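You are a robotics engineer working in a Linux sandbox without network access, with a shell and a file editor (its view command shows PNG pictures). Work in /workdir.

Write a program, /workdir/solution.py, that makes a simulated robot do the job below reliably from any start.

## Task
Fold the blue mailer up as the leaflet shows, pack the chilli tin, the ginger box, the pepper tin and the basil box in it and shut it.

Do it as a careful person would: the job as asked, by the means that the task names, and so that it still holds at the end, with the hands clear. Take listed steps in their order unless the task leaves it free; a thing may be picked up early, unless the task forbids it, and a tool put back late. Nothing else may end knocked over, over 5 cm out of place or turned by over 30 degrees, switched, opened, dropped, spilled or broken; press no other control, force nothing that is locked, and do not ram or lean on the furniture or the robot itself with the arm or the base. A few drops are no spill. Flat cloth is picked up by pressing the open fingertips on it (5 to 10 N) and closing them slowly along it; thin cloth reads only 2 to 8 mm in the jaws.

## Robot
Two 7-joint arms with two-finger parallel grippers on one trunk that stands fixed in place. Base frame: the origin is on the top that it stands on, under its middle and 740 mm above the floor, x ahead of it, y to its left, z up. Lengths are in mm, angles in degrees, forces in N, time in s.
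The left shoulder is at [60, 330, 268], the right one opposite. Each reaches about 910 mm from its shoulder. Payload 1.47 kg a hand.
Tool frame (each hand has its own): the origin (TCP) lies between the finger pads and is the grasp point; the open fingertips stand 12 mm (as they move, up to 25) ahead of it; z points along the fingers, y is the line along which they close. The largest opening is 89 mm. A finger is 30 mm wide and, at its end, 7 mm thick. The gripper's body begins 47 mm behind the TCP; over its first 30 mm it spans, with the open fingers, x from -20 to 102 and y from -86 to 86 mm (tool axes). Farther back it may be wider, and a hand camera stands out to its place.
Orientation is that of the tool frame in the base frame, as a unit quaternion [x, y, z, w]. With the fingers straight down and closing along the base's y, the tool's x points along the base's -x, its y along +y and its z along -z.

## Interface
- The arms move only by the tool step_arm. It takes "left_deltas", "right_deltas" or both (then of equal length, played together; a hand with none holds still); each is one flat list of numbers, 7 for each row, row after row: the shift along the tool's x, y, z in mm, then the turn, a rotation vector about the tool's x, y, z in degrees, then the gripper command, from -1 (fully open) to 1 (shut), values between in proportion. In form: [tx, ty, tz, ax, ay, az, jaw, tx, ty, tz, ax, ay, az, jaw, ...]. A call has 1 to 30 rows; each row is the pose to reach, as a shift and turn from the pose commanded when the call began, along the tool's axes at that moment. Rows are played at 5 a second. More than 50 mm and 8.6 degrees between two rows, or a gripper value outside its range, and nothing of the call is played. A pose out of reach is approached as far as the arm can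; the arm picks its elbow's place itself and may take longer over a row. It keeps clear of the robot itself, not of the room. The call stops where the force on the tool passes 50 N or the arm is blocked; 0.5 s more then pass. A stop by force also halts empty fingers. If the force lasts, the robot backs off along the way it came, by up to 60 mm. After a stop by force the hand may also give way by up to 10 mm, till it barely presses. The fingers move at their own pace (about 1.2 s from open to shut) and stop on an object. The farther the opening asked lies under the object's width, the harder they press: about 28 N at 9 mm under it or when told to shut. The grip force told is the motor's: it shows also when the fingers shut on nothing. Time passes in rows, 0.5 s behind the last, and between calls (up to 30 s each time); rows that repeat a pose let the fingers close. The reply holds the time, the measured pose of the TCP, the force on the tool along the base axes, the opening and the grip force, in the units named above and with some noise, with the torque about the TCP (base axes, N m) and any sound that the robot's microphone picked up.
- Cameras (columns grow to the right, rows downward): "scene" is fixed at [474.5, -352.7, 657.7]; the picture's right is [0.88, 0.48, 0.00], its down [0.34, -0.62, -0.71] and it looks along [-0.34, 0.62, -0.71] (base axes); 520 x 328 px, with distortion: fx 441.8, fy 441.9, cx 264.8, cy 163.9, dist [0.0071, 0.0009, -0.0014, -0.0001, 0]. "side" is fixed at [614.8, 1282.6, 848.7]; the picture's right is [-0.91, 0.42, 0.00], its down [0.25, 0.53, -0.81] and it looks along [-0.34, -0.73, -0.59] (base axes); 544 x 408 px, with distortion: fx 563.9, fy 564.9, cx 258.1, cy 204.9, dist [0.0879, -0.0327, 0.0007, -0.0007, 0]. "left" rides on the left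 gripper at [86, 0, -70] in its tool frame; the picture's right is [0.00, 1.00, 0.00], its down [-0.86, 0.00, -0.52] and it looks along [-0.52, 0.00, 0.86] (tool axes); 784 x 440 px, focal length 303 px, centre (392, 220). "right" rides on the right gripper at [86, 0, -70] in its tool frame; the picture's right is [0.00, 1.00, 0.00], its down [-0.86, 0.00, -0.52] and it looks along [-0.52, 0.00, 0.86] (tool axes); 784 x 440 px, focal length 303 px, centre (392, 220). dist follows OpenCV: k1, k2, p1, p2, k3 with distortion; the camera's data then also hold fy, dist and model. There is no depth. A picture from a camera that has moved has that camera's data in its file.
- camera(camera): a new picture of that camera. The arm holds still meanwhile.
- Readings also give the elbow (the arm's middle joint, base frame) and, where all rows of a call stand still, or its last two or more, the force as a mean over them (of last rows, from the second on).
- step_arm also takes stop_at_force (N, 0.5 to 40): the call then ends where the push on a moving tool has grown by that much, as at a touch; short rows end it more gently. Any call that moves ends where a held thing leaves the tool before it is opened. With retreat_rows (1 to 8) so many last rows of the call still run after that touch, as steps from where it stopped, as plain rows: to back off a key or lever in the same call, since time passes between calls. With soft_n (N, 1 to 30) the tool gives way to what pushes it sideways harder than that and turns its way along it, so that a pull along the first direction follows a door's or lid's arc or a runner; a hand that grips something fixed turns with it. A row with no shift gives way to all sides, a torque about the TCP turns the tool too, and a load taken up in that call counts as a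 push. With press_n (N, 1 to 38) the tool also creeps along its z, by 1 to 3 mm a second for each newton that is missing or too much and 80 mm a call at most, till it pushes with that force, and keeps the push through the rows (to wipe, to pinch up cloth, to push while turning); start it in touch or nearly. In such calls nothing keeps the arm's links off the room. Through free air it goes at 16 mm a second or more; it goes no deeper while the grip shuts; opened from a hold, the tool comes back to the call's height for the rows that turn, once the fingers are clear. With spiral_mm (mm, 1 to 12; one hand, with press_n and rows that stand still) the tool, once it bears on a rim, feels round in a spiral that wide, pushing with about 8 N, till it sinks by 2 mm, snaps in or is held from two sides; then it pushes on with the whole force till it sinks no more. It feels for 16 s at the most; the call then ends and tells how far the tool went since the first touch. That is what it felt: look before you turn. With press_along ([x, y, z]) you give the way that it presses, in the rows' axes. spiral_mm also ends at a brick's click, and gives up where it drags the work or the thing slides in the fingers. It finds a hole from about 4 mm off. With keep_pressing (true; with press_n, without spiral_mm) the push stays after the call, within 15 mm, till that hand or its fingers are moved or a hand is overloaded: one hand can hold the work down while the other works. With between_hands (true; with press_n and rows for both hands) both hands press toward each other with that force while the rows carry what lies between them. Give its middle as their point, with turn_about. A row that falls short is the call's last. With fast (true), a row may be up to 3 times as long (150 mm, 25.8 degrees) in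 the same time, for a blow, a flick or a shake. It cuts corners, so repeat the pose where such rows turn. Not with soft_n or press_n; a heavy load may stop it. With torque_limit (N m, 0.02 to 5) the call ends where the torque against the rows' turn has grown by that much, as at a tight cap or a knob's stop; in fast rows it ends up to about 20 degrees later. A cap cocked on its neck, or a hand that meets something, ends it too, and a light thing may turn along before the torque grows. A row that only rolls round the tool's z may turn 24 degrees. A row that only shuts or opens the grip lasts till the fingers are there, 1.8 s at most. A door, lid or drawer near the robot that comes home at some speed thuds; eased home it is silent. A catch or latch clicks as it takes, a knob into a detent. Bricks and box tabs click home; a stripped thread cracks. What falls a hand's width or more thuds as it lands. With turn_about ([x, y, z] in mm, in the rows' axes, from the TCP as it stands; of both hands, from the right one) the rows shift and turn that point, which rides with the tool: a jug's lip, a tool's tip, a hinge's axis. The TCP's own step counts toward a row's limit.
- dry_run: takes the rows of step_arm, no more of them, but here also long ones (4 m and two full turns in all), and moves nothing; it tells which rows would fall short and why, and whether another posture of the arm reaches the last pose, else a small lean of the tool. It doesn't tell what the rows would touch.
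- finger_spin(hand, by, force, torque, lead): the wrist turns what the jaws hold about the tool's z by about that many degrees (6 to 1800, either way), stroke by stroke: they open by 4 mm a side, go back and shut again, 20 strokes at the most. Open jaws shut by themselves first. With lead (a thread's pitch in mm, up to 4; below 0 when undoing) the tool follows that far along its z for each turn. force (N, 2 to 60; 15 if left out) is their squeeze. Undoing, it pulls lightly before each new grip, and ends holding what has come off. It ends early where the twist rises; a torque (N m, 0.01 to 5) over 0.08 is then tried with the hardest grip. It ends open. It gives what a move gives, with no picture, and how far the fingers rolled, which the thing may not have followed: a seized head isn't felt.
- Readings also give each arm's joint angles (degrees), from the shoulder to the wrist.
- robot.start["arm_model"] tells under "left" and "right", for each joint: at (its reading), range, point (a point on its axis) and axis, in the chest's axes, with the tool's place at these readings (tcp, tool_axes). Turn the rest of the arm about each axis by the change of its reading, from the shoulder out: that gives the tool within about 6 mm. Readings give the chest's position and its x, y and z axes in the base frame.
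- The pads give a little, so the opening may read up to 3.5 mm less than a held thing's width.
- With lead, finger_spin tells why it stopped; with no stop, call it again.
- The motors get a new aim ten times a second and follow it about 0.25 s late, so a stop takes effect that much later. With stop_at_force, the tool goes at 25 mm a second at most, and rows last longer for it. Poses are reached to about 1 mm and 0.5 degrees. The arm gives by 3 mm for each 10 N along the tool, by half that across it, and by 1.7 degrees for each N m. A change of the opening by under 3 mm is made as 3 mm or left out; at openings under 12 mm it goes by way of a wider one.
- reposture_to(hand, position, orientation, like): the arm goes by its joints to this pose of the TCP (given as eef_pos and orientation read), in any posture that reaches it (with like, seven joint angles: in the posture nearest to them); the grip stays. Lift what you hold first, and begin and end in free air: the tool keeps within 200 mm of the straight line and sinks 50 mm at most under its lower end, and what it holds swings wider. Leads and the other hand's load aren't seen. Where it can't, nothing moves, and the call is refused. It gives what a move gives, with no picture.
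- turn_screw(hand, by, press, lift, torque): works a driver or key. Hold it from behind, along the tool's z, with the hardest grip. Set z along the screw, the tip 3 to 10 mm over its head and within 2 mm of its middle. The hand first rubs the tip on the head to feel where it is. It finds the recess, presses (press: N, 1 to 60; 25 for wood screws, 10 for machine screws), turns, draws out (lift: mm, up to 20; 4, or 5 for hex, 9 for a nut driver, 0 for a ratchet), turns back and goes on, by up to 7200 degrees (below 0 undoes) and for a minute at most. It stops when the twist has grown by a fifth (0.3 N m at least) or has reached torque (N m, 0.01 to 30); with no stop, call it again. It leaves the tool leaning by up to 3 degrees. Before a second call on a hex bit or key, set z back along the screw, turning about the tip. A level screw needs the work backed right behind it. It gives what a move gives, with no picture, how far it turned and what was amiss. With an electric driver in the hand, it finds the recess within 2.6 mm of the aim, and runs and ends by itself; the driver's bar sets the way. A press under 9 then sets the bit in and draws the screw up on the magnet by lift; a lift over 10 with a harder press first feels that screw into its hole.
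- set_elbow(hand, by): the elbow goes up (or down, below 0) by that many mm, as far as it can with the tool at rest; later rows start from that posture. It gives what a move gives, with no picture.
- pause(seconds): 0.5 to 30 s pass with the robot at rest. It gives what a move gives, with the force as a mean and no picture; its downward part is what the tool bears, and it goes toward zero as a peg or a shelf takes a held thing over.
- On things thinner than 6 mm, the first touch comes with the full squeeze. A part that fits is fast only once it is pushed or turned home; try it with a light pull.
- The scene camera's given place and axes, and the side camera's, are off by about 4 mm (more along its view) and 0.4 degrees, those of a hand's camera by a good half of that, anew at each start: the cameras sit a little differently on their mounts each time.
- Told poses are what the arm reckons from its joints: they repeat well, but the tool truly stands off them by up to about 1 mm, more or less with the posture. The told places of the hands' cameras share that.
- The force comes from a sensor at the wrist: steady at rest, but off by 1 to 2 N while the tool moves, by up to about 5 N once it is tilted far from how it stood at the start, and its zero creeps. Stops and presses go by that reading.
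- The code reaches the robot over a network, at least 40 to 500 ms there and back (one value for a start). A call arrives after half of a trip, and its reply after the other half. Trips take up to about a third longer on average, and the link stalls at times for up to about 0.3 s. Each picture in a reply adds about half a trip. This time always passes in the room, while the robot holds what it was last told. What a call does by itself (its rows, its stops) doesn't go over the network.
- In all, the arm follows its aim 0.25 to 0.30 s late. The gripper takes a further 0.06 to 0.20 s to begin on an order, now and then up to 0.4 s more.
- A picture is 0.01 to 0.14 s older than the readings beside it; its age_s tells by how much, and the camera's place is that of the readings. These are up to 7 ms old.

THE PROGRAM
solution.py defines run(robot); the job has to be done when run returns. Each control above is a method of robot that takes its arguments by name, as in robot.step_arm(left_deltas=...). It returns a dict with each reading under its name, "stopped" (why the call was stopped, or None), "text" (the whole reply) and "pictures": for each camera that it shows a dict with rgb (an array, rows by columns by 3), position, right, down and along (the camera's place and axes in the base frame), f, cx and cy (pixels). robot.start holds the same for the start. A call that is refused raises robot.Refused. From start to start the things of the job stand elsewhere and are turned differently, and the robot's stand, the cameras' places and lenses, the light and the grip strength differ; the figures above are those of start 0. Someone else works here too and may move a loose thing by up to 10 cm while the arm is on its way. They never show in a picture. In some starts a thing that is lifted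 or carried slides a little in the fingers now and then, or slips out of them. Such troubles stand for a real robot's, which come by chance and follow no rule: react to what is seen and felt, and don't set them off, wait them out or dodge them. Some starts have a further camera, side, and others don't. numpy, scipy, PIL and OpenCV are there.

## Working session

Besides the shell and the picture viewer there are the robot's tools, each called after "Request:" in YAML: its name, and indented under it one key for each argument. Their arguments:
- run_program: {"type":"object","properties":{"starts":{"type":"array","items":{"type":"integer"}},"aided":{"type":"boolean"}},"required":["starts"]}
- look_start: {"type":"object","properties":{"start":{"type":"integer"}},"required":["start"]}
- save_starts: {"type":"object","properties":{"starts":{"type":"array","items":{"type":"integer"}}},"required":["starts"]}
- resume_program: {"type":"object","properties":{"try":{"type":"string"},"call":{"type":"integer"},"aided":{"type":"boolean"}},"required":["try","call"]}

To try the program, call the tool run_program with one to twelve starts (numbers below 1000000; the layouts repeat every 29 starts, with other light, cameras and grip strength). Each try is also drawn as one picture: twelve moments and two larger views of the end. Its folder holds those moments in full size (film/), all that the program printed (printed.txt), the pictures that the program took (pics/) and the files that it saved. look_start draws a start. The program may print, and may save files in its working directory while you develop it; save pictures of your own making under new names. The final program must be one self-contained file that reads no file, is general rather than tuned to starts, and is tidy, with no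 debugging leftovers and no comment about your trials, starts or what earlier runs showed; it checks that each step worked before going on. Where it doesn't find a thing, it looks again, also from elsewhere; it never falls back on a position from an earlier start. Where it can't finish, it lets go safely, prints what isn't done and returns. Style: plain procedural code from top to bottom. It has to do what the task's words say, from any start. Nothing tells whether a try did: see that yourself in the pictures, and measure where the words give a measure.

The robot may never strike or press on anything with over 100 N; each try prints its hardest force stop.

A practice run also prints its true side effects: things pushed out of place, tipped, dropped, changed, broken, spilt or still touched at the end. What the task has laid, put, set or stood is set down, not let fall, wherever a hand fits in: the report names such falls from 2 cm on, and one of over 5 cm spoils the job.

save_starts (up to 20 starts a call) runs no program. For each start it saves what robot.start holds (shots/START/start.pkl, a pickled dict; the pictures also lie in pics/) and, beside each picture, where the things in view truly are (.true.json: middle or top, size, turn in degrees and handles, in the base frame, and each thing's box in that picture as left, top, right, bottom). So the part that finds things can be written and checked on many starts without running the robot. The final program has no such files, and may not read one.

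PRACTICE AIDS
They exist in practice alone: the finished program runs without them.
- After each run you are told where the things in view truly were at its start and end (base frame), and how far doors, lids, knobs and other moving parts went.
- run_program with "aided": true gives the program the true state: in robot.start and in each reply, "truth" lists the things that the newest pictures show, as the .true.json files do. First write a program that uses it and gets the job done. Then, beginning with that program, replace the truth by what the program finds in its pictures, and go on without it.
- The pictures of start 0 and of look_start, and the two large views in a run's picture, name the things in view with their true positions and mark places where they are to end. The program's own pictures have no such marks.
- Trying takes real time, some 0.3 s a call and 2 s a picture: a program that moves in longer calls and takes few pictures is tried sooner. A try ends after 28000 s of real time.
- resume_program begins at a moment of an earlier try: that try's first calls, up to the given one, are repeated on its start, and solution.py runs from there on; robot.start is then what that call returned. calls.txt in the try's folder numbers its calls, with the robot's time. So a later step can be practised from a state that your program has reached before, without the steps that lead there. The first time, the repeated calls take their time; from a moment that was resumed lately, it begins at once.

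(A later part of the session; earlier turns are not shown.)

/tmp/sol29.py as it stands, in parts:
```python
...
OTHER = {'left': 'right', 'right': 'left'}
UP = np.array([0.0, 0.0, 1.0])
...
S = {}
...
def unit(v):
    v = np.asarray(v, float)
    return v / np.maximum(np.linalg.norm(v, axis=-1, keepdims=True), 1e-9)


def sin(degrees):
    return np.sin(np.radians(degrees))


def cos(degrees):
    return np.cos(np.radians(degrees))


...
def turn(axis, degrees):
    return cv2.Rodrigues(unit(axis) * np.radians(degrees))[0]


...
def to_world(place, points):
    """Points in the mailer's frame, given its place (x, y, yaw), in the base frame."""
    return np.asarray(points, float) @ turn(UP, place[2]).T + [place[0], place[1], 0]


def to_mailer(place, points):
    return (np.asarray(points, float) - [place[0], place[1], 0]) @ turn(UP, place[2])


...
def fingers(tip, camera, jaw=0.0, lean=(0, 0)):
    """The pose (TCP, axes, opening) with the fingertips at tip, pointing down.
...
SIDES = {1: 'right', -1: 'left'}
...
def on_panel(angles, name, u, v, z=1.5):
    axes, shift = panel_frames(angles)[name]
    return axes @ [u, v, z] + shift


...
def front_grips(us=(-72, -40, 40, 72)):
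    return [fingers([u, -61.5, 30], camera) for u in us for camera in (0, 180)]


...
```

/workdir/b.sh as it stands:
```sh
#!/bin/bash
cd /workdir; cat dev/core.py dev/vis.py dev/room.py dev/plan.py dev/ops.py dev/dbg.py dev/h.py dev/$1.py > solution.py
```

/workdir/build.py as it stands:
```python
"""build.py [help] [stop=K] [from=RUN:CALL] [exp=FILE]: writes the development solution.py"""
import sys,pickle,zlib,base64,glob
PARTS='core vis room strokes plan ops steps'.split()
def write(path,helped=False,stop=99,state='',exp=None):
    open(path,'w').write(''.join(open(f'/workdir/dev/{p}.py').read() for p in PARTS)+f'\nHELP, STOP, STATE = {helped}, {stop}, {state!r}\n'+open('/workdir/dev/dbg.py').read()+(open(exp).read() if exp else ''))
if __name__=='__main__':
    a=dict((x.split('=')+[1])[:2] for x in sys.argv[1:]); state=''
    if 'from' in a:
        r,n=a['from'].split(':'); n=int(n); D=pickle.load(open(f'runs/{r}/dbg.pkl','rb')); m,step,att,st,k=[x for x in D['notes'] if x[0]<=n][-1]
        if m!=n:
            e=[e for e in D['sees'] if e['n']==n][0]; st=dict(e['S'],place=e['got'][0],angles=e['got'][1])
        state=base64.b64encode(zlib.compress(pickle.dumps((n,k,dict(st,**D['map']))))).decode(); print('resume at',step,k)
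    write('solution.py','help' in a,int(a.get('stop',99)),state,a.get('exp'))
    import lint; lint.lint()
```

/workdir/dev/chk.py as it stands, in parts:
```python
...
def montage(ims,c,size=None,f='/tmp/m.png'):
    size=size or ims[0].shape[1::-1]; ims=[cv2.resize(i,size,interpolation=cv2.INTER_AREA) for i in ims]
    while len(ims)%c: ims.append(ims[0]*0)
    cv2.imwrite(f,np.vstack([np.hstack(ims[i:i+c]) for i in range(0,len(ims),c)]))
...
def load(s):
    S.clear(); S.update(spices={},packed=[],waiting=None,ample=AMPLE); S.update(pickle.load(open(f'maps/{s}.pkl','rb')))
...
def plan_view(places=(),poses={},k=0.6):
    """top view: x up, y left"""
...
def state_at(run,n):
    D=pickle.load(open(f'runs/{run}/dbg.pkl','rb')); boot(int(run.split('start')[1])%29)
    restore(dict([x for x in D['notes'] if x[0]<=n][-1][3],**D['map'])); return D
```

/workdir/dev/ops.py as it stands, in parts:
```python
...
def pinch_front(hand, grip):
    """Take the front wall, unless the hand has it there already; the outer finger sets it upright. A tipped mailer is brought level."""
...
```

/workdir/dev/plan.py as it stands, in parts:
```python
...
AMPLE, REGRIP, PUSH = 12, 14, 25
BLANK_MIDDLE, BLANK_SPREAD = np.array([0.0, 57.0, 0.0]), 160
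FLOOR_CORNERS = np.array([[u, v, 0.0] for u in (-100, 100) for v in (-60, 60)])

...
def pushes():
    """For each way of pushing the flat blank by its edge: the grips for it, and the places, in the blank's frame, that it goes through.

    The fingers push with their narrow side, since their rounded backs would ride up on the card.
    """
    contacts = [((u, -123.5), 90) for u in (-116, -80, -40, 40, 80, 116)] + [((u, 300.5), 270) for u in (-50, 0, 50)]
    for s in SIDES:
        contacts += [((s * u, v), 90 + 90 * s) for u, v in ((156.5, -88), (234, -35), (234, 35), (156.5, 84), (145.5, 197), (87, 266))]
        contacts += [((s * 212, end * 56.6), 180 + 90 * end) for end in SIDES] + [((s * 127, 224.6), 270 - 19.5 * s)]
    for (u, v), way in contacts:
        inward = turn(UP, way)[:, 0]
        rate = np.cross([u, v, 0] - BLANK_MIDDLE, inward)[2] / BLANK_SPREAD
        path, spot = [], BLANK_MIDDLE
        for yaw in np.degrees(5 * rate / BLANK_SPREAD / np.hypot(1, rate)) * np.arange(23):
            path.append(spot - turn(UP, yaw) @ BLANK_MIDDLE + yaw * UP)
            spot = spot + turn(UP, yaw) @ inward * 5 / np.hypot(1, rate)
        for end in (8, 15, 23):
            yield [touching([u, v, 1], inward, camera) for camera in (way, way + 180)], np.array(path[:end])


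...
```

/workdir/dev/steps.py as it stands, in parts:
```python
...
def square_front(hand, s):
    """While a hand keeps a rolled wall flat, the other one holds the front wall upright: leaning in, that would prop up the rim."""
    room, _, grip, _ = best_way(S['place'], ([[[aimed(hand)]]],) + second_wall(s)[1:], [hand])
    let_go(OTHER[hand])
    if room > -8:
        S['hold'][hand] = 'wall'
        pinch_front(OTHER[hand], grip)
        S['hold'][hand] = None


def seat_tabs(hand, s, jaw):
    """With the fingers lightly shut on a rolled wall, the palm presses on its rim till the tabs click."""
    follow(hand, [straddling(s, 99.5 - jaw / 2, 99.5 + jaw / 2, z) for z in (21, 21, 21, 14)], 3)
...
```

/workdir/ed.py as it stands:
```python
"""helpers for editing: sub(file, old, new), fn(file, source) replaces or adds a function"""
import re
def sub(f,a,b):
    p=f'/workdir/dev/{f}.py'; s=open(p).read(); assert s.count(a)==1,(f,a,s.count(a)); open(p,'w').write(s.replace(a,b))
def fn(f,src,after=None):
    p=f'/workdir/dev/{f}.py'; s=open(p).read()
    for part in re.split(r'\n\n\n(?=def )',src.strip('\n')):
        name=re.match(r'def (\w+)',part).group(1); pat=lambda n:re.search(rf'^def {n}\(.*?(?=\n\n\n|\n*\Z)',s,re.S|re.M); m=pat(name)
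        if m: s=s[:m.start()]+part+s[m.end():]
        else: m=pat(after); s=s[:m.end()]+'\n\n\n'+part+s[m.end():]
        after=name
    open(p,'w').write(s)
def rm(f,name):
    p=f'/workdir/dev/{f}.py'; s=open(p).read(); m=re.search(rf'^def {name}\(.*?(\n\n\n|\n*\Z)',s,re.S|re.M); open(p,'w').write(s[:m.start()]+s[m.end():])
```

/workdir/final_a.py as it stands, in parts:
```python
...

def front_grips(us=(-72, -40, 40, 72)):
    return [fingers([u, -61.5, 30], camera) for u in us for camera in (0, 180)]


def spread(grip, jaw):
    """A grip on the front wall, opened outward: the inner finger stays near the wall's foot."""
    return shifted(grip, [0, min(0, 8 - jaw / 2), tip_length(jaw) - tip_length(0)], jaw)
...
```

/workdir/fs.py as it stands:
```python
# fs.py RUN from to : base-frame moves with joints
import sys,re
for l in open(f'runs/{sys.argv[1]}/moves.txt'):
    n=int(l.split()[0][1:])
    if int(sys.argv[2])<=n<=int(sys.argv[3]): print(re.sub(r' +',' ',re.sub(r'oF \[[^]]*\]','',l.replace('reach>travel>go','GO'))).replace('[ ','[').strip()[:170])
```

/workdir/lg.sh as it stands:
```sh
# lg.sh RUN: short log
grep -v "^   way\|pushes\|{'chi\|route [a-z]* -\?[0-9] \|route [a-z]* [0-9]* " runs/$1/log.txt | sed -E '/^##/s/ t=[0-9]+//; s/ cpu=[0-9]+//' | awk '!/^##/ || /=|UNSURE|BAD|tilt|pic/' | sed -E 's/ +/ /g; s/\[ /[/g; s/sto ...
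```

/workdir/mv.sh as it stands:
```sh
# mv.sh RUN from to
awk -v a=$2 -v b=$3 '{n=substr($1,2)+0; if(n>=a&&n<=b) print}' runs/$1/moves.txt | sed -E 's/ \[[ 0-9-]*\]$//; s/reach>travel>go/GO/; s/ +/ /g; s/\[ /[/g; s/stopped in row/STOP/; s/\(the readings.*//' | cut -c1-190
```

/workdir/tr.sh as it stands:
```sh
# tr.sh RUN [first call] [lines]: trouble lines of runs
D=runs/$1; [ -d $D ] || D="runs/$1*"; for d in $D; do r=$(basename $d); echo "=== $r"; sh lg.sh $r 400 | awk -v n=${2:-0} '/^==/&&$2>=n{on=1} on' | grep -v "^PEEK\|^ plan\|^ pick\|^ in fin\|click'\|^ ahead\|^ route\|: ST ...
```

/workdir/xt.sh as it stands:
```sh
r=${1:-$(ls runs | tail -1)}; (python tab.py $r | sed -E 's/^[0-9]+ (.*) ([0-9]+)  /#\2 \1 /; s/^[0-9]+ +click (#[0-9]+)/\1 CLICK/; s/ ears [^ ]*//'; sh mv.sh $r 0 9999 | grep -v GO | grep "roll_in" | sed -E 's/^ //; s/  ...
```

```bash
cd /workdir; for r in 079_start266310 079_start999983 079_start229; do echo $r; grep "^raise" runs/$r/log.txt; python fs.py $r 30 140 | grep "lift_edge" | grep -v "touch_table>\|GO\|lean_on\|bear_d" | head -4 | sed -E 's/t=[0-9]+ //; s/lift_edge>?//; s/op 0.0 g[0-9]+//; s/stopped in.*\[/ [/; s/tip //' | cut -c1-120; done
```

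```text
079_start266310
raise front: the left arm fell short
#47 l touch_table [27.9 -145.2 -0.8] F [-0.2 -0.5 0.4]   [20 6 2 149 0 23 23]
#48 l  [27.8 -144.3 -0.9] F [-0. -2.1 2.9]  [20 6 2 149 0 23 23]
#49 l  [28.2 -139.9 -0.7] F [1.6 -7.8 0.3]  [20 5 2 151 0 22 24]
#52 l  [28. -74.2 36.8] F [-0.2 -0.1 0.1]  [23 -12 5 161 2 30 26]
079_start999983
#48 l touch_table [27.7 -145.6 -0.5] F [0.5 0.4 0.6]   [17 0 2 159 0 21 37]
#49 l  [27.7 -144.5 -0.5] F [0. -1.3 3.2]  [17 -1 2 159 0 21 38]
#50 l  [28.3 -139.5 -0.4] F [2.7 -8.7 0.5]  [18 -2 3 160 0 20 39]
#53 l  [27.2 -123.3 40.5] F [4.2 -12. 4.4]  [19 -13 4 162 1 30 40]
079_start229
#64 r touch_table [27.3 -144.7 -1.1] F [0.2 -0.6 0.5]   [41 22 10 126 -7 32 81]
#65 r  [27.8 -143.7 -1.1] F [0.7 -1.7 2.5]  [41 22 10 126 -7 32 81]
#66 r  [27.4 -139.1 -0.8] F [0.7 -7.5 2.7]  [41 22 10 126 -7 31 83]
#69 r  [28.4 -123.9 39.7] F [1.8 -13.7 5.3]  [42 16 11 126 -5 37 84]
```

```bash
cd /workdir; export OMP_NUM_THREADS=1 OPENBLAS_NUM_THREADS=1; cat /tmp/pf3.py; echo ----; cat /tmp/pl.py
```

```text
exec(open('dev/chk.py').read())
from scipy.optimize import least_squares
data=pickle.load(open('/tmp/pushes.pkl','rb'))
def sim(g,path,cy,c,ax,mu):
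    n0=g[1][:,0][:2]; p0=(g[0]+15*g[1][:,0])[:2]; com=np.array([0,cy]); x=com.copy(); th=0.
    R=lambda t:np.array([[np.cos(t),-np.sin(t)],[np.sin(t),np.cos(t)]])
    F=[to_world(p,[*p0,0])[:2] for p in path]; t0=np.array([-n0[1],n0[0]])
    for a,b in zip(F,F[1:]):
        r=R(-th)@(a-x); v=R(-th)@(b-a); J=np.array([[1,0,-r[1]],[0,1,r[0]]]); A=np.diag([ax,1,1/c**2]); M=J@A@J.T
        f=np.linalg.solve(M,v)
        if abs(f@t0)>mu*(f@n0):
            f=n0+mu*np.sign(f@t0)*t0; f=f*(v@n0)/(n0@M@f)
        w=A@J.T@f; x=x+R(th+w[2]/2)@w[:2]; th+=w[2]
    return np.r_[x-R(th)@com,np.degrees(th)]
def res(q): return np.array([(sim(g,p,*q)-got)*[1,1,3] for g,p,got,d in data])
data=[x for x in data if abs(abs((x[0][0]+15*x[0][1][:,0])[0])-130)>1 and x[3][5:8]>='069']
r=least_squares(lambda q:res([q[0],q[1],1,0]).ravel(),[56,162],loss='cauchy',f_scale=2,diff_step=1e-2); print(r.x)
by={}
for (g,p,got,d),ee in zip(data,res([*r.x,1,0])): by.setdefault((*np.round((g[0]+15*g[1][:,0])[:2]).tolist(),len(p)),[]).append(ee)
for k in sorted(by): print(k,len(by[k]),np.median(by[k],0),np.std(by[k],0))
----
exec(open('dev/chk.py').read())
from scipy.optimize import least_squares
data=pickle.load(open('/tmp/pushes.pkl','rb'))
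def sim(g,path,cy,c,ax,mu):
    n0=g[1][:,0][:2]; p0=(g[0]+15*g[1][:,0])[:2]; com=np.array([0,cy]); x=com.copy(); th=0.
    R=lambda t:np.array([[np.cos(t),-np.sin(t)],[np.sin(t),np.cos(t)]])
    F=[to_world(p,[*p0,0])[:2] for p in path]; t0=np.array([-n0[1],n0[0]])
    for a,b in zip(F,F[1:]):
        r=R(-th)@(a-x); v=R(-th)@(b-a); J=np.array([[1,0,-r[1]],[0,1,r[0]]]); A=np.diag([ax,1,1/c**2]); M=J@A@J.T
        f=np.linalg.solve(M,v)
        if abs(f@t0)>mu*(f@n0):
            f=n0+mu*np.sign(f@t0)*t0; f=f*(v@n0)/(n0@M@f)
        w=A@J.T@f; x=x+R(th+w[2]/2)@w[:2]; th+=w[2]
    return np.r_[x-R(th)@com,np.degrees(th)]
def res(q): return np.array([(sim(g,p,*q)-got)*[1,1,3] for g,p,got,d in data])
import io,contextlib
for run in sys.argv[1:]:
  for seed in range(2):
    D=pickle.load(open(f'runs/{run}/dbg.pkl','rb')); state_at(run,[n for n in D['notes'] if n[1]!='survey'][0][0]); rng=np.random.default_rng(seed); n=[0,0]
    def push(hand,grip,places):
        loc=np.array([np.r_[to_mailer(S['place'],p*[1,1,0])[:2],p[2]-S['place'][2]] for p in places])
        d=unit(to_world(loc[1],BLANK_MIDDLE)-to_world(loc[0],BLANK_MIDDLE)); g=grip if grip[1][:,0]@d>0 else (grip[0],-grip[1])
        r=sim(g,loc,56.5+rng.normal(0,4),160+rng.normal(0,5),1,0)+rng.normal(0,1,3)*[3,3,.7]*len(places)/23
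        S['place']=to_world(S['place'],r*[1,1,0])+UP*(S['place'][2]+r[2]); n[0]+=1
    t=time.time(); o=io.StringIO()
    with contextlib.redirect_stdout(o):
        try: prepare(front_lift()); ok='ok'
        except Failed: ok='FAILED'
    print(run,ok,'pushes',n[0],'plans',o.getvalue().count('pushes 0'),S['place'],o.getvalue().splitlines()[-1].split()[:2],round(time.time()-t),flush=True)
```

```bash
cd /workdir; export OMP_NUM_THREADS=1 OPENBLAS_NUM_THREADS=1; cat /tmp/pf.py | head -40; sh mv.sh 078_start318 33 162 | grep "prepare>push tip" | awk 'NR%2==1' | cut -c1-75
```

```text
exec(open('dev/chk.py').read())
P=list(pushes()); data=[]
for d in sorted(glob.glob('runs/06[5-9]_*')+glob.glob('runs/071_*')+glob.glob('runs/077_*')):
    try: D=pickle.load(open(d+'/dbg.pkl','rb'))
    except Exception: continue
    prev=None
    for e in D['sees']:
        got=e['got'][0]; exp=e['S']['place']
        if prev is not None and np.linalg.norm(exp-prev)>3 and e['S']['angles']['front']<10:
            loc=lambda p:np.r_[to_mailer(prev,p*[1,1,0])[:2],p[2]-prev[2]]
            dd=[np.linalg.norm((p[-1]-loc(exp))*[1,1,3]) for g,p in P]; k=np.argmin(dd)
            if dd[k]<4: data.append((k,loc(got)-loc(exp)+P[k][1][-1],d))
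        prev=got
pickle.dump([(P[k][0][0],P[k][1],g,d) for k,g,d in data],open('/tmp/pushes.pkl','wb'))
print(len(data))
by={}
for k,g,d in data: by.setdefault(k,[]).append(g)
for k in sorted(by):
    g,p=P[k]; c=g[0][0]+15*g[0][1][:,0]
    if len(p)>8: print(c[:2],round(heading(g[0][1][:,0])),len(p),p[-1],len(by[k]),'miss',np.mean(by[k],0)-p[-1],'sd',np.std(by[k],0))
 #42 t=78 r prepare>push tip [-177.4 21.2 -0.8] F [-0.3 -0. 0.3] oF [-0.2 -
 #57 t=94 r prepare>push tip [2.1 234.7 -0.7] F [0.2 -0.1 0.3] oF [-0.1 0. 
 #76 t=113 l prepare>push tip [111.3 217. -0.5] F [0.1 0.3 -0.1] oF [-0.4 0
 #92 t=134 l prepare>push tip [236.4 54.8 -0.8] F [-0.1 -0.2 -0.3] oF [-0.1
 #94 t=139 l prepare>push tip [212.5 -78. 19.3] F [-0.2 0.2 -0.1] oF [-0.2 
 #117 t=171 r prepare>push tip [0.4 322.1 18.9] F [0.1 0.1 0.2] oF [-0.1 0.
 #132 t=188 r prepare>push tip [211.9 -78. 19.2] F [-0.2 0.3 0.3] oF [-0.2 
 #152 t=216 l prepare>push tip [116.1 -144.4 19.4] F [-0.1 0.2 -0.3] oF [-0
```

```bash
cd /workdir; export OMP_NUM_THREADS=1 OPENBLAS_NUM_THREADS=1; cat > /tmp/a.py <<'E'
exec(open('dev/chk.py').read())
np.set_printoptions(precision=0,suppress=True)
P=list(pushes()); ims=[]
for r in ('078_start318','078_start301','078_start214'):
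    D=pickle.load(open(f'runs/{r}/dbg.pkl','rb')); prev=None; print(r); L=[]
    for e in D['sees']:
        got=e['got'][0]; exp=e['S']['place']
        if prev is not None and np.linalg.norm(exp-prev)>3 and e['S']['angles']['front']<10:
            loc=lambda p:np.r_[to_mailer(prev,p*[1,1,0])[:2],p[2]-prev[2]]
            dd=[np.linalg.norm((p[-1]-loc(exp))*[1,1,3]) for g,p in P]; k=np.argmin(dd); g,p=P[k]
            if len(L)<9: print(' ',(g[0][0]+15*g[0][1][:,0])[:2],len(p),got,'miss',got-exp)
            L.append(got)
        prev=got
    state_at(r,34); ims.append(plan_view([D['sees'][1]['got'][0],L[-1]])[100:520,100:800])
montage(ims[:2],2)
E
python /tmp/a.py | sed -E 's/ +/ /g; s/\.//g'
```

```text
078_start318
 [-234 35] 15 [ 171 -201 -72] miss [ 2 -2 0]
 [146 197] 23 [ 139 -155 -46] miss [-5 -3 -0]
 [146 197] 8 [ 124 -144 -38] miss [-2 -1 -0]
 [212 -57] 23 [173 -90 -7] miss [-5 5 -1]
 [ 0 300] 23 [ 159 -199 -7] miss [-2 1 -0]
 [212 -57] 15 [ 174 -154 12] miss [-3 2 -0]
 [ 116 -124] 23 [145 -72 34] miss [-12 -8 -2]
 [212 57] 15 [ 139 -118 13] miss [-6 -0 -0]
 [212 -57] 23 [128 -47 44] miss [-6 -1 -1]
078_start301
 [ 87 266] 23 [ 78 -192 -15] miss [-3 -2 -1]
 [212 -57] 8 [ 90 -171 -6] miss [-2 2 -0]
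 [ 0 300] 8 [ 87 -207 -6] miss [-1 -1 -0]
 [212 -57] 23 [ 100 -136 25] miss [-5 1 -1]
 [212 -57] 15 [ 88 -91 44] miss [-3 -1 -1]
 [ 0 300] 8 [ 113 -116 44] miss [ 0 -1 0]
 [212 57] 15 [ 115 -164 24] miss [-6 -2 -0]
 [212 -57] 23 [ 93 -96 55] miss [-4 -3 -1]
 [212 57] 15 [ 102 -143 34] miss [-7 -4 -0]
078_start214
 [-146 197] 8 [ 121 -224 -54] miss [-2 -2 0]
 [ 87 266] 23 [ 90 -204 -23] miss [-4 -3 -1]
 [146 197] 8 [ 71 -200 -15] miss [-2 -1 -0]
 [212 -57] 8 [ 84 -179 -5] miss [-0 1 -0]
 [-234 35] 8 [ 124 -182 -4] miss [ 3 -0 -0]
 [212 -57] 15 [ 137 -135 15] miss [-2 2 -1]
 [146 197] 8 [ 120 -143 24] miss [ 0 -1 -0]
 [ 116 -124] 23 [ 75 -66 45] miss [-11 -8 -2]
 [ 0 300] 15 [ 125 -116 45] miss [0 0 0]
```

View /tmp/m.png

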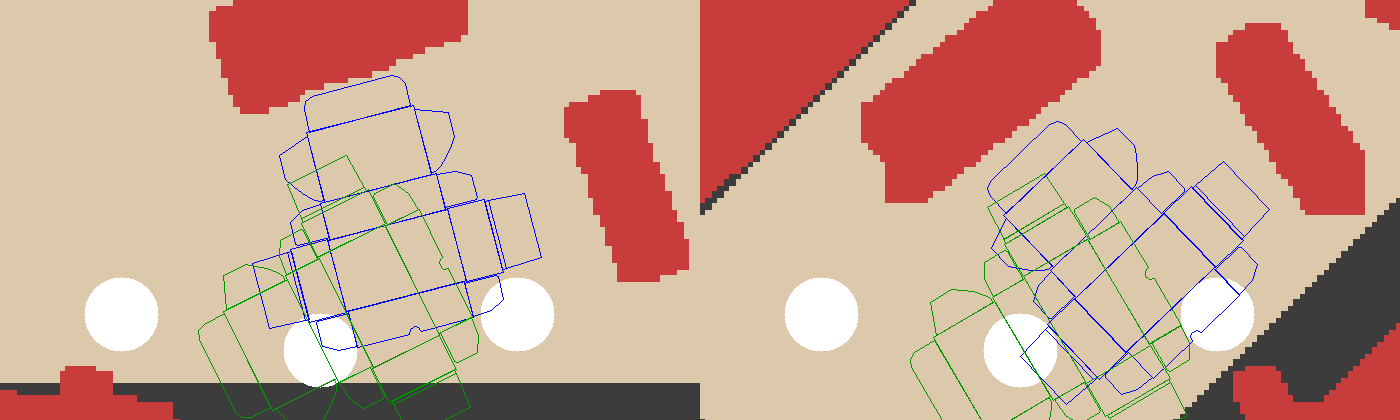

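```bash
cd /workdir; export OMP_NUM_THREADS=1 OPENBLAS_NUM_THREADS=1; cp /tmp/pushes.pkl /tmp/pushes_old.pkl; sed "s#glob.glob('runs/06\[5-9\]_\*')+glob.glob('runs/071_\*')+glob.glob('runs/077_\*')#glob.glob('runs/07[89]_*')#; s#/tmp/pushes.pkl#/tmp/pushes_new.pkl#" /tmp/pf.py | head -15 > /tmp/pf5.py; python /tmp/pf5.py; cat > /tmp/pf6.py <<'E'
exec(open('dev/chk.py').read())
from scipy.optimize import least_squares
data=[x for x in pickle.load(open('/tmp/pushes_old.pkl','rb')) if x[3][5:8]>='069']+pickle.load(open('/tmp/pushes_new.pkl','rb'))
def key(g): c=np.round((g[0]+15*g[1][:,0])[:2]); return (abs(c[0]),c[1]),np.sign(c[0])
keys=sorted({key(x[0])[0] for x in data})
def sim(g,path,cy,c,tilt,lag):
    n0=(turn(UP,tilt)@g[1][:,0])[:2]; p0=(g[0]+15*g[1][:,0])[:2]; com=np.array([0,cy]); x=com.copy(); th=0.
    R=lambda t:np.array([[np.cos(t),-np.sin(t)],[np.sin(t),np.cos(t)]])
    F=[to_world(p,[*p0,0])[:2] for p in path]; F[-1]=F[-1]-lag*unit(F[-1]-F[-2])
    for a,b in zip(F,F[1:]):
        r=R(-th)@(a-x); v=R(-th)@(b-a); J=np.array([[1,0,-r[1]],[0,1,r[0]]]); A=np.diag([1,1,1/c**2]); M=J@A@J.T
        f=n0*(v@n0)/(n0@M@n0)
        w=A@J.T@f; x=x+R(th+w[2]/2)@w[:2]; th+=w[2]
    return np.r_[x-R(th)@com,np.degrees(th)]
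def res(q): return np.array([(sim(g,p,q[0],q[1],q[3+keys.index(key(g)[0])]*key(g)[1],q[2])-got)*[1,1,3] for g,p,got,d in data])
r=least_squares(lambda q:np.r_[res(q).ravel(),q[3:]/5],np.r_[57,160,0.5,np.zeros(len(keys))+.1],loss='soft_l1',f_scale=2,max_nfev=12); print(r.x[:3])
E=res(r.x)
for k,t in zip(keys,r.x[3:]):
    m=[key(x[0])[0]==k for x in data]; print(*k,sum(m),round(t,1),np.sqrt((E[m]**2).mean(0)))
E
python /tmp/pf6.py
```

```text
53
[ 63.5 158.5   0.1]
0.0 300.0 12 -0.0 [1.2 0.6 0.4]
40.0 -124.0 3 1.1 [1.6 1.  1.9]
50.0 300.0 5 -0.2 [0.8 0.3 0.4]
80.0 -124.0 6 2.4 [2.3 2.8 5.1]
87.0 266.0 10 3.7 [2.5 0.5 1.4]
116.0 -124.0 3 8.6 [1.1 3.7 2.8]
127.0 225.0 1 -2.3 [0.  0.2 0.1]
130.0 -124.0 9 8.7 [ 9.  15.5  9.8]
146.0 197.0 13 2.1 [1.8 0.8 1. ]
156.0 -88.0 8 -4.5 [2.5 1.3 3.6]
156.0 84.0 9 0.1 [2.7 2.  2.1]
212.0 -57.0 41 6.2 [ 4.   9.3 10.9]
212.0 57.0 24 -4.6 [1.9 1.4 2.7]
234.0 -35.0 11 -3.0 [2.8 2.3 1.6]
234.0 35.0 9 -0.0 [3.1 1.4 1.9]
```

```bash
cd /workdir; export OMP_NUM_THREADS=1 OPENBLAS_NUM_THREADS=1; python - <<'E'
from ed import *
sub('plan','np.array([0.0, 57.0, 0.0]), 160\n','''np.array([0.0, 63.5, 0.0]), 158.5
# Points on the right half of the blank's outline, and the heading in which a finger pushes there.
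CONTACTS = [(40, -123.5, 91), (80, -123.5, 92), (116, -123.5, 98.5), (156.5, -88, 176), (212, -56.6, 96), (234, -35, 177), (234, 35, 180),
            (212, 56.6, 265), (156.5, 84, 180), (145.5, 197, 182), (127, 224.6, 249), (87, 266, 184), (50, 300.5, 270), (0, 300.5, 270)]
''')
s=open('dev/plan.py').read()
a=s.index('    contacts = [((u, -123.5)'); b=s.index('        inward = turn(UP, way)')
open('dev/plan.py','w').write(s[:a]+'    for u, v, way in CONTACTS + [(-u, v, 180 - way) for u, v, way in CONTACTS if u]:\n'+s[b:])
E
python build.py; (timeout 400 python /tmp/pl.py 078_start318 077_start28 078_start305 > /tmp/o1 2>&1 &) ; timeout 400 python /tmp/pl.py 078_start301 078_start214 078_start90417 078_start317 > /tmp/o2 2>&1; sleep 5; cat /tmp/o1 /tmp/o2; sh mv.sh 078_start214 476 486 | cut -c1-140; sh lg.sh 078_start214 150 | awk '/^== .*crease/{on=1} on' | head -14
```

```text
lint ok; unused: ['peek']
078_start318 ok pushes 4 plans 2 [ 215.9 -102.6 -136. ] ['plan', '7'] 9
078_start318 ok pushes 4 plans 2 [ 215.5  -97.8 -135.2] ['plan', '6'] 11
077_start28 ok pushes 6 plans 3 [ 231.7 -135.1 -140.4] ['plan', '7'] 15
077_start28 ok pushes 5 plans 2 [ 208.6 -113.  -138.1] ['plan', '5'] 13
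078_start305 ok pushes 1 plans 2 [ 208.2 -139.7  108.5] ['plan', '12'] 0
078_start305 ok pushes 1 plans 2 [ 212.8 -139.8  108.7] ['plan', '11'] 1
078_start301 FAILED pushes 4 plans 3 [  69.5 -100.4   35.3] ['plan', '-23'] 20
078_start301 ok pushes 8 plans 3 [ 104.1 -102.1   60.7] ['plan', '-9'] 19
078_start214 ok pushes 16 plans 4 [114.1 -90.9  57.2] ['plan', '2'] 26
078_start214 ok pushes 11 plans 4 [105.  -90.9  57.5] ['plan', '-5'] 22
078_start90417 ok pushes 0 plans 0 [ 229.4 -154.9   79.4] ['plan', '36'] 0
078_start90417 ok pushes 0 plans 0 [ 229.4 -154.9   79.4] ['plan', '36'] 0
078_start317 ok pushes 1 plans 1 [ 457.3 -236.3  128.1] ['plan', '18'] 0
078_start317 ok pushes 1 plans 1 [ 460.  -235.1  128.2] ['plan', '18'] 0
 #480 t=754 l prepare>carry>let_go tip [73.9 -89.4 29.1] F [-0.1 0.1 -0.2] oF [0.1 -1.1 -0.6] op 72.3 
 #481 t=756 l prepare>carry>let_go>rise tip [74. -89.6 141.4] F [0. 0.1 0.1] oF [0.1 -0.9 -0.8] op 72.3 
 #482 t=758 r prepare>carry>pinch_front>reach>travel>make_way>watch>go tip [330.5 -211.9 195.2] F [0.7 -1. -0.5] oF [-0.1 -0.3 0. ] op 0.0 g
 #483 t=762 l prepare>carry>pinch_front>GO tip [-33. -29.3 145.2] F [0.5 -0.1 0.3] oF [0.3 -1. -0.7] op 29.1 
 #484 t=763 l set_jaw tip [-33. -29.3 149. ] F [0.3 -0. -0.1] oF [0.3 -1.2 -0.6] op 60.5 
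 #485 t=765 l watch>go>swing tip [-6.9 228.1 322.3] F [-0.2 -0.3 0.1] oF [0.4 -1. -0.9] op 60.0 
 #486 t=766 l watch>go tip [-6.4 227.4 322.6] F [-0.1 -0.2 -0.1] oF [0.6 -1.3 -0.6] op 60.0 
== 374 t=588 crease_back 
## 386 see40 [-0.4 1.1 0.2]/-26
## 395 see41 [-0.8 0.6 0.1]/-26
## 400 see42 [0.7 -0.3 -0.2]/-9
 plan 2 right (([64, 102, 31.]), 45) [4]
## 407 see43 [0.4 -0.5 -0.3]/-13
## 416 see44 [0. -0.2 -0.4]/-15
## 432 see45 [0.3 0.3 -0.6] back=35/34/-15
== 432 t=686 raise_front 
## 437 see46 [0.8 0.5 0.2]/-18
 plan 15 right (([-45, 44, 28.]), 0) [3]
## 444 see47 [0.5 -0.3 0.1] tilt 3/-21
## 459 see48 [1.2 3.4 0.5] tilt 2 front=95/89/-6/-10
== 459 t=724 raise_back 
```

```bash
cd /workdir; export OMP_NUM_THREADS=1 OPENBLAS_NUM_THREADS=1; python - <<'E'
from ed import *
fn('strokes','''def front_grips(us=(-72, -40, 40, 72)):
    """Grips on the front wall, clear of a side wall that hangs in half rolled."""
    ends = [on_panel(S['angles'], SIDES[s] + ' inner', s * 234, 0) for s in (-1, 1)]
    limits = [s * max(s * u - 32 if z > 40 else 99, 30) for s, (u, _, z) in zip((-1, 1), ends)]
    return [fingers([u, -61.5, 30], camera) for u in np.clip(us, *limits) for camera in (0, 180)]
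''')
sub('steps','''        pinch_front(OTHER[hand], grip)
        S['hold'][hand] = None
''','''        try:
            pinch_front(OTHER[hand], grip)
        except Failed as trouble:
            print('square front: %s' % trouble)
        S['hold'][hand] = None
''')
E
python build.py; cat dd.sh; (timeout 500 sh dd.sh 078_start318 > /tmp/o1 2>&1 &); timeout 500 sh dd.sh 078_start90417 078_start305 > /tmp/o2 2>&1; cat /tmp/o1 /tmp/o2 | cut -c1-400; cat dev/end.py
```

```text
lint ok; unused: ['peek']
# dd.sh NAME...: dry runs, two at a time, trouble only
export OMP_NUM_THREADS=1 OPENBLAS_NUM_THREADS=1
echo $@ | tr ' ' '\n' | xargs -P2 -I{} sh -c 'python dev/dry.py {} > /tmp/dry_{}.txt 2>&1'
for n in $@; do tr -s ' ' < /tmp/dry_$n.txt | awk '/^==/{step=$5} /^ plan/&&$2<8{printf "%s:%s ",step,$2} /BADROUTE/{printf "[%s %s %s] ",step,substr($2,10),$3} /bring/{printf "bring(%s,%s) ",$3,$4} /^####|^end|FAILED|^[a-z ]+: |Error|hemmed/{printf "%s; ",$0} END{print ""}'; done
######## 24; bring(4,8) end 379 59 730; 
######## 15; [raise_front 15_4 -13] bring(-2,-13) end 434 71 835; 


def run(robot):
    begin(robot)
    try:
        main()
    except Failed as step:
        print('Not done: the step "%s" and those after it.' % step)
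        try:
            recover()
        except (Failed, robot.Refused) as trouble:
            print('Not done: taking the hands clear (%s).' % trouble)
```

```bash
cd /workdir; sleep 20; cat /tmp/o1 | cut -c1-600; cat build.py | head -40; sed -n 1,52p dev/dbg.py
```

```text
"""build.py [help] [stop=K] [from=RUN:CALL] [exp=FILE]: writes the development solution.py"""
import sys,pickle,zlib,base64,glob
PARTS='core vis room strokes plan ops steps'.split()
def write(path,helped=False,stop=99,state='',exp=None):
    open(path,'w').write(''.join(open(f'/workdir/dev/{p}.py').read() for p in PARTS)+f'\nHELP, STOP, STATE = {helped}, {stop}, {state!r}\n'+open('/workdir/dev/dbg.py').read()+(open(exp).read() if exp else ''))
if __name__=='__main__':
    a=dict((x.split('=')+[1])[:2] for x in sys.argv[1:]); state=''
    if 'from' in a:
        r,n=a['from'].split(':'); n=int(n); D=pickle.load(open(f'runs/{r}/dbg.pkl','rb')); m,step,att,st,k=[x for x in D['notes'] if x[0]<=n][-1]
        if m!=n:
            e=[e for e in D['sees'] if e['n']==n][0]; st=dict(e['S'],place=e['got'][0],angles=e['got'][1])
        state=base64.b64encode(zlib.compress(pickle.dumps((n,k,dict(st,**D['map']))))).decode(); print('resume at',step,k)
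    write('solution.py','help' in a,int(a.get('stop',99)),state,a.get('exp'))
    import lint; lint.lint()


# ---------------------------------------------------------------- dev only
import contextlib, traceback, pickle, time, base64, zlib, copy, sys
np.set_printoptions(precision=1, suppress=True, linewidth=220, legacy='1.25')
TN = {'front wall': 'front', 'back wall': 'back', 'lid': 'lid', 'tuck flap': 'flap'}
for _d in ('left', 'right'):
    TN.update({_d + ' front ear': _d + ' front ear', _d + ' back ear': _d + ' back ear', _d + ' lid wing': _d + ' wing',
               _d + ' outer wall': _d + ' outer', _d + ' wall top': _d + ' top', _d + ' inner wall': _d + ' inner'})
DBG = {'T': {}, 'step': '', 'v': 1, 'n': 0, 'pics': [], 'sees': [], 'notes': [], 'help': HELP, 'spices': []}
def short(n): return ''.join(w[0] for w in n.split()) if ' ' in n else n
def small(): return copy.deepcopy({k: v for k, v in S.items() if k not in ('robot', 'reply', 'clear', 'table', 'wood', 'heights')})
class Spy:
    def __init__(self, robot): self.r = robot; self.start = robot.start; self.Refused = robot.Refused
    def __getattr__(self, name):
        def call(**kw):
            DBG['n'] += 1
            r = getattr(self.r, name)(**kw)
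            if name == 'camera':
                t = r.get('truth') or []
                if isinstance(t, dict): t = t.get('things', [])
                for a in t: DBG['T'][a['name']] = a
                DBG['pics'].append((kw['camera'], {k: v for k, v in r['pictures'][kw['camera']].items() if k != 'rgb'}, {k: v for k, v in S['reply'].items() if k[:4] in ('left', 'righ')}, DBG['n']))
                return r
            DBG['T'] = {}
            snd = [l for l in r.get('text', '').splitlines() if any(w in l for w in ('sound', 'heard', 'click', 'thud'))]
            loud = snd or (r['stopped'] and 'as was asked' not in r['stopped'] and 'held thing' not in r['stopped'])
            f = sys._getframe(1); who = []
            while f and f.f_code.co_name not in ('do', 'run'): who.insert(0, f.f_code.co_name); f = f.f_back
            for h in HANDS:
                if h + '_deltas' in kw or kw.get('hand') == h:
                    R = Rotation.from_quat(r[h + '_orientation']).as_matrix(); pl = S.get('place', (0, 0, 0)); Y = turn(UP, pl[2])
                    line = ' '.join(map(str, (f"  #{DBG['n']} t={r['time_s']:.0f} {h[0]} {'>'.join(w for w in who[1:] if w not in ('move','follow','hurry'))} tip", to_mailer(pl, r[h + '_eef_pos'] + R[:, 2] * tip_length(r[h + '_opening'])), 'F', np.array(r[h + '_contact_force']) @ Y,
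                          'oF', np.array(r[OTHER[h] + '_contact_force']) @ Y, 'op', r[h + '_opening'], r[h + '_grip_force'] > 2 and 'g%.0f' % r[h + '_grip_force'] or '', (r['stopped'] or '').split(';')[0].replace('the force on the tool changed by as much as was asked', 'force'), snd or '')))
                    print(line, np.int32(r[h + '_joint angles']), file=DBG['f'])
                    if loud: print(line)
            return r
        return call
def audit(views, expected, place, angles, sure):
    T = DBG['T']; m = T.get('blue mailer'); A = {TN[n[12:]]: t['now'] for n, t in T.items() if 'now' in t}
    DBG['sees'].append(dict(pics=list(range(len(DBG['pics']) - len(views), len(DBG['pics']))), S=small(), expected=expected, truth=T, n=DBG['n'], step=DBG['step'], got=(place, dict(angles), sure)))
    err = np.r_[place[:2] - m['centre'][:2], wrap(place[2] - m['yaw'])] if m else np.zeros(3)
    bad = abs(err).max() > 4.5 or any(abs(angles[n] - A.get(n, angles[n])) > 7 for n in expected if 'top' not in n and 'inner' not in n)
    print(f"## {DBG['n']} see{len(DBG['sees'])-1} t={S['reply']['time_s']:.0f}", place, err if m else '', *DBG.get('q', ()), '' if sure else 'UNSURE', 'BAD' if bad else '', m and m['tilt'] > 1 and f"tilt {m['tilt']}" or '',
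          ' '.join(f'{short(n)}={angles[n]:.0f}' + (f'/{A[n]:.0f}' if n in A else '') for n in PANELS if n in expected or abs(A.get(n, angles[n]) - angles[n]) >= (15 if 'top' in n or 'inner' in n else 5)))
    if DBG['help'] and m and (bad or not sure):
        return place - err, dict(dict(S['angles'], **expected), **A), True
    return place, angles, sure
def audit_spice(name, place, clarity):
    t = DBG['T'].get(name); DBG['spices'].append((len(DBG['pics']) - 1, name, place, t))
    print(f"## {DBG['n']} pic{len(DBG['pics'])-1}", name, place, round(clarity, 2), t and (np.r_[place[:2] - t['centre'][:2], wrap(2 * (place[2] - t['yaw'])) / 2], t['centre'][2], t['tilt']) or '', 'in box', to_mailer(S['place'], place[:3] * [1, 1, 0])[:2], round(wrap(2 * (place[2] - S['place'][2])) / 2))
def note(step, attempt, details):
```

```bash
cd /workdir; sleep 45; cat /tmp/o1 | cut -c1-600; grep -v "^ *way\|pushes" /tmp/dry_078_start318.txt | tail -5 | cut -c1-150
```

```text
######## 28; end 425 72 831; 
   plan 16 right (array([-119. ,  -22. ,   86.3]), 180) [4 3 0]
   route left 3 [ 252.9 -270.4  170. ] [ 255.  -188.1  230. ] [ 255.  -188.1  230. ]
== 410 t=793 cpu=139 fold_flap 
== 414 t=806 cpu=139 shut_lid 
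end 425 72 831
```

Request:
run_program:
  starts: [119220,602535,261033,449509,9671,783017,35804,878806,2255,90417,305,318]
  aided: true

```text
start 119220: the program ran to its end; ended at 960 s after 677 calls; force stops 0; side effects: none; picture: runs/080_start119220/film.png
truly, at the start (base frame, mm): blue mailer middle [277.0, 184.0, 2.0], turned 96.0 degrees; chilli tin middle [239.0, 548.0, 15.0], turned 109.0 degrees; blue mailer inside top [273.0, 184.0, 3.0], turned 96.0 degrees; ginger box middle [164.0, 522.0, 15.0], turned 109.0 degrees; pepper tin middle [88.0, 496.0, 15.0], turned 109.0 degrees; basil box middle [12.0, 471.0, 15.0], turned 109.0 degrees; blue mailer left front ear middle [382.0, 68.0, 2.0], turned to -0.0 degrees (shut 90.0, open 0.0); green napkin middle [203.0, 836.0, 18.0], its own corners [[233.0, 820.0, 1.0], [243.0, 941.0, 10.0], [107.0, 831.0, 51.0], [133.0, 759.0, 1.0]], 30% lying open; blue checked towel middle [-76.0, 843.0, 16.0], its own corners [[58.0, 832.0, 1.0], [13.0, 906.0, 5.0], [-216.0, 831.0, 3.0], [-114.0, 706.0, 1.0]], 30% lying open; blue mailer left inner wall middle [299.0, -19.0, 2.0], turned to 0.0 degrees (shut 90.0, open 0.0); blue mailer left wall top middle [296.0, 16.0, 2.0], turned to 0.0 degrees (shut 90.0, open 0.0); blue mailer left outer wall middle [292.0, 50.0, 2.0], turned to 0.0 degrees (shut 90.0, open 0.0); white parts tray middle [126.0, 509.0, 6.0], turned 109.0 degrees; blue mailer front wall middle [369.0, 194.0, 2.0], turned to 0.0 degrees (shut 90.0, open 0.0); blue mailer left back ear middle [200.0, 48.0, 2.0], turned to 0.0 degrees (shut 90.0, open 0.0); blue mailer back wall middle [185.0, 174.0, 2.0], turned to -0.0 degrees (shut 90.0, open 0.0)
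truly, at the end (base frame, mm): blue mailer left wall top middle [340.0, 131.0, 65.0], turned to 80.5 degrees (shut 90.0, open 0.0); blue mailer right wall top middle [329.0, -69.0, 64.0], turned to 93.6 degrees (shut 90.0, open 0.0); blue mailer lid middle [335.0, 31.0, 62.0], turned to 91.3 degrees (shut 90.0, open 0.0); blue mailer left lid wing middle [340.0, 123.0, 39.0], turned to 89.1 degrees (shut 90.0, open 0.0); blue mailer left inner wall middle [340.0, 127.0, 35.0], turned to 98.8 degrees (shut 90.0, open 0.0); blue mailer left outer wall middle [340.0, 134.0, 33.0], turned to 89.6 degrees (shut 90.0, open 0.0); blue mailer right lid wing middle [330.0, -62.0, 39.0], turned to 88.1 degrees (shut 90.0, open 0.0); blue mailer right outer wall middle [329.0, -72.0, 33.0], turned to 89.6 degrees (shut 90.0, open 0.0); blue mailer right inner wall middle [330.0, -66.0, 33.0], turned to 86.6 degrees (shut 90.0, open 0.0); blue mailer back wall middle [396.0, 28.0, 33.0], turned to 90.9 degrees (shut 90.0, open 0.0); blue mailer tuck flap middle [276.0, 34.0, 32.0], turned to 88.2 degrees (shut 90.0, open 0.0); blue mailer front wall middle [273.0, 34.0, 33.0], turned to 89.4 degrees (shut 90.0, open 0.0)
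truly, parts that move: blue mailer left front ear turns from 90 (shut) to 0 (open) degrees: -0 at the start, -16.4 to 151.3 on the way, 89.6 at the end; blue mailer left inner wall turns from 90 (shut) to 0 (open) degrees: 0 at the start, 0 to 111.3 on the way, 98.8 at the end; blue mailer left wall top turns from 90 (shut) to 0 (open) degrees: 0 at the start, 0 to 80.9 on the way, 80.5 at the end; blue mailer left outer wall turns from 90 (shut) to 0 (open) degrees: 0 at the start, 0 to 90.4 on the way, 89.6 at the end; blue mailer front wall turns from 90 (shut) to 0 (open) degrees: 0 at the start, 0 to 142.4 on the way, 89.4 at the end; blue mailer left back ear turns from 90 (shut) to 0 (open) degrees: 0 at the start, -1 to 142.9 on the way, 89.6 at the end; blue mailer back wall turns from 90 (shut) to 0 (open) degrees: -0 at the start, -0 to 92.2 on the way, 90.9 at the end; blue mailer right outer wall turns from 90 (shut) to 0 (open) degrees: 0 at the start, -0.4 to 90.4 on the way, 89.6 at the end

start 602535: the program ran to its end; ended at 905 s after 657 calls; force stops 0; side effects: none; picture: runs/080_start602535/film.png
truly, at the start (base frame, mm): blue mailer middle [296.0, 37.0, 2.0], turned 117.0 degrees; chilli tin middle [126.0, 580.0, 15.0], turned -92.0 degrees; blue mailer inside top [292.0, 35.0, 3.0], turned 117.0 degrees; ginger box middle [206.0, 577.0, 15.0], turned -92.0 degrees; pepper tin middle [286.0, 575.0, 15.0], turned -92.0 degrees; basil box middle [366.0, 572.0, 15.0], turned -92.0 degrees; blue checked towel middle [-26.0, 793.0, 16.0], its own corners [[108.0, 782.0, 1.0], [63.0, 856.0, 5.0], [-166.0, 781.0, 3.0], [-64.0, 656.0, 1.0]], 30% lying open; blue mailer front wall middle [378.0, 79.0, 2.0], turned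 to 0.0 degrees (shut 90.0, open 0.0); blue mailer left front ear middle [435.0, -35.0, 2.0], turned to -0.0 degrees (shut 90.0, open 0.0); green napkin middle [253.0, 786.0, 18.0], its own corners [[283.0, 770.0, 1.0], [293.0, 891.0, 10.0], [157.0, 781.0, 51.0], [183.0, 709.0, 1.0]], 30% lying open; blue mailer right front ear middle [320.0, 192.0, 2.0], turned to -0.0 degrees (shut 90.0, open 0.0); blue mailer left outer wall middle [357.0, -84.0, 2.0], turned to 0.0 degrees (shut 90.0, open 0.0); blue mailer right outer wall middle [235.0, 157.0, 2.0], turned to 0.0 degrees (shut 90.0, open 0.0); blue mailer left wall top middle [373.0, -115.0, 2.0], turned to 0.0 degrees (shut 90.0, open 0.0); blue mailer back wall middle [213.0, -5.0, 2.0], turned to -0.0 degrees (shut 90.0, open 0.0); white parts tray middle [246.0, 576.0, 6.0], turned -92.0 degrees
truly, at the end (base frame, mm): blue mailer middle [327.0, -36.0, 2.0], turned 4.0 degrees; blue mailer lid middle [327.0, -36.0, 62.0], turned to 91.3 degrees (shut 90.0, open 0.0); blue mailer right wall top middle [427.0, -29.0, 65.0], turned to 80.5 degrees (shut 90.0, open 0.0); blue mailer front wall middle [331.0, -98.0, 33.0], turned to 89.4 degrees (shut 90.0, open 0.0); blue mailer tuck flap middle [331.0, -95.0, 32.0], turned to 88.3 degrees (shut 90.0, open 0.0); blue mailer right front ear middle [429.0, -63.0, 32.0], turned to 89.5 degrees (shut 90.0, open 0.0); blue mailer right lid wing middle [419.0, -29.0, 39.0], turned to 89.1 degrees (shut 90.0, open 0.0); blue mailer right inner wall middle [423.0, -29.0, 35.0], turned to 98.8 degrees (shut 90.0, open 0.0); blue mailer back wall middle [322.0, 25.0, 33.0], turned to 90.9 degrees (shut 90.0, open 0.0); blue mailer right outer wall middle [430.0,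 -28.0, 33.0], turned to 89.6 degrees (shut 90.0, open 0.0); blue mailer left wall top middle [227.0, -44.0, 65.0], turned to 89.6 degrees (shut 90.0, open 0.0); blue mailer right back ear middle [424.0, 5.0, 31.0], turned to 89.6 degrees (shut 90.0, open 0.0); blue mailer left inner wall middle [230.0, -44.0, 34.0], turned to 90.7 degrees (shut 90.0, open 0.0); blue mailer left outer wall middle [223.0, -44.0, 33.0], turned to 89.6 degrees (shut 90.0, open 0.0)
truly, parts that move: blue mailer front wall turns from 90 (shut) to 0 (open) degrees: 0 at the start, 0 to 142.8 on the way, 89.4 at the end; blue mailer left front ear turns from 90 (shut) to 0 (open) degrees: -0 at the start, -17.5 to 151.9 on the way, 89.6 at the end; blue mailer right front ear turns from 90 (shut) to 0 (open) degrees: -0 at the start, -17.5 to 151.2 on the way, 89.5 at the end; blue mailer left outer wall turns from 90 (shut) to 0 (open) degrees: 0 at the start, -0.6 to 90.4 on the way, 89.6 at the end; blue mailer right outer wall turns from 90 (shut) to 0 (open) degrees: 0 at the start, -0.6 to 90.4 on the way, 89.6 at the end; blue mailer left wall top turns from 90 (shut) to 0 (open) degrees: 0 at the start, 0 to 89.7 on the way, 89.6 at the end; blue mailer back wall turns from 90 (shut) to 0 (open) degrees: -0 at the start, -0 to 92.2 on the way, 90.9 at the end; blue mailer right wall top turns from 90 (shut) to 0 (open) degrees: 0 at the start, -0.3 to 80.5 on the way, 80.5 at the end

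start 261033: the program ran to its end; ended at 969 s after 715 calls; force stops 1, the hardest at 50 N; side effects: none; picture: runs/080_start261033/film.png
truly, at the start (base frame, mm): blue mailer middle [200.0, 175.0, 2.0], turned 76.0 degrees; chilli tin middle [85.0, 550.0, 15.0], turned -73.0 degrees; blue mailer inside top [196.0, 176.0, 3.0], turned 76.0 degrees; ginger box middle [162.0, 573.0, 15.0], turned -73.0 degrees; pepper tin middle [238.0, 596.0, 15.0], turned -73.0 degrees; basil box middle [315.0, 619.0, 15.0], turned -73.0 degrees; green napkin middle [203.0, 836.0, 18.0], its own corners [[233.0, 820.0, 1.0], [243.0, 941.0, 10.0], [107.0, 831.0, 51.0], [133.0, 759.0, 1.0]], 30% lying open; blue checked towel middle [-77.0, 843.0, 16.0], its own corners [[58.0, 832.0, 1.0], [13.0, 906.0, 5.0], [-216.0, 831.0, 3.0], [-114.0, 706.0, 1.0]], 30% lying open; blue mailer front wall middle [290.0, 153.0, 2.0], turned to 0.0 degrees (shut 90.0, open 0.0); blue mailer left front ear middle [259.0, 29.0, 2.0], turned to -0.0 degrees (shut 90.0, open 0.0); white parts tray middle [200.0, 585.0, 6.0], turned -73.0 degrees; blue mailer right front ear middle [319.0, 277.0, 2.0], turned to -0.0 degrees (shut 90.0, open 0.0); blue mailer left outer wall middle [168.0, 44.0, 2.0], turned to 0.0 degrees (shut 90.0, open 0.0); blue mailer left wall top middle [160.0, 10.0, 2.0], turned to 0.0 degrees (shut 90.0, open 0.0); blue mailer left inner wall middle [152.0, -24.0, 2.0], turned to 0.0 degrees (shut 90.0, open 0.0); blue mailer right outer wall middle [232.0, 306.0, 2.0], turned to 0.0 degrees (shut 90.0, open 0.0)
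truly, at the end (base frame, mm): blue mailer left wall top middle [323.0, 125.0, 65.0], turned to 80.7 degrees (shut 90.0, open 0.0); blue mailer right wall top middle [308.0, -75.0, 64.0], turned to 94.1 degrees (shut 90.0, open 0.0); blue mailer lid middle [316.0, 25.0, 62.0], turned to 91.3 degrees (shut 90.0, open 0.0); blue mailer left lid wing middle [323.0, 117.0, 39.0], turned to 89.1 degrees (shut 90.0, open 0.0); blue mailer left inner wall middle [323.0, 121.0, 35.0], turned to 98.5 degrees (shut 90.0, open 0.0); blue mailer left outer wall middle [324.0, 128.0, 33.0], turned to 89.6 degrees (shut 90.0, open 0.0); blue mailer right lid wing middle [309.0, -68.0, 39.0], turned to 88.0 degrees (shut 90.0, open 0.0); blue mailer right outer wall middle [308.0, -78.0, 33.0], turned to 89.6 degrees (shut 90.0, open 0.0); blue mailer right inner wall middle [309.0, -72.0, 33.0], turned to 86.2 degrees (shut 90.0, open 0.0); blue mailer back wall middle [377.0, 21.0, 33.0], turned to 90.9 degrees (shut 90.0, open 0.0); blue mailer tuck flap middle [257.0, 29.0, 32.0], turned to 88.3 degrees (shut 90.0, open 0.0); blue mailer front wall middle [254.0, 30.0, 33.0], turned to 89.4 degrees (shut 90.0, open 0.0)
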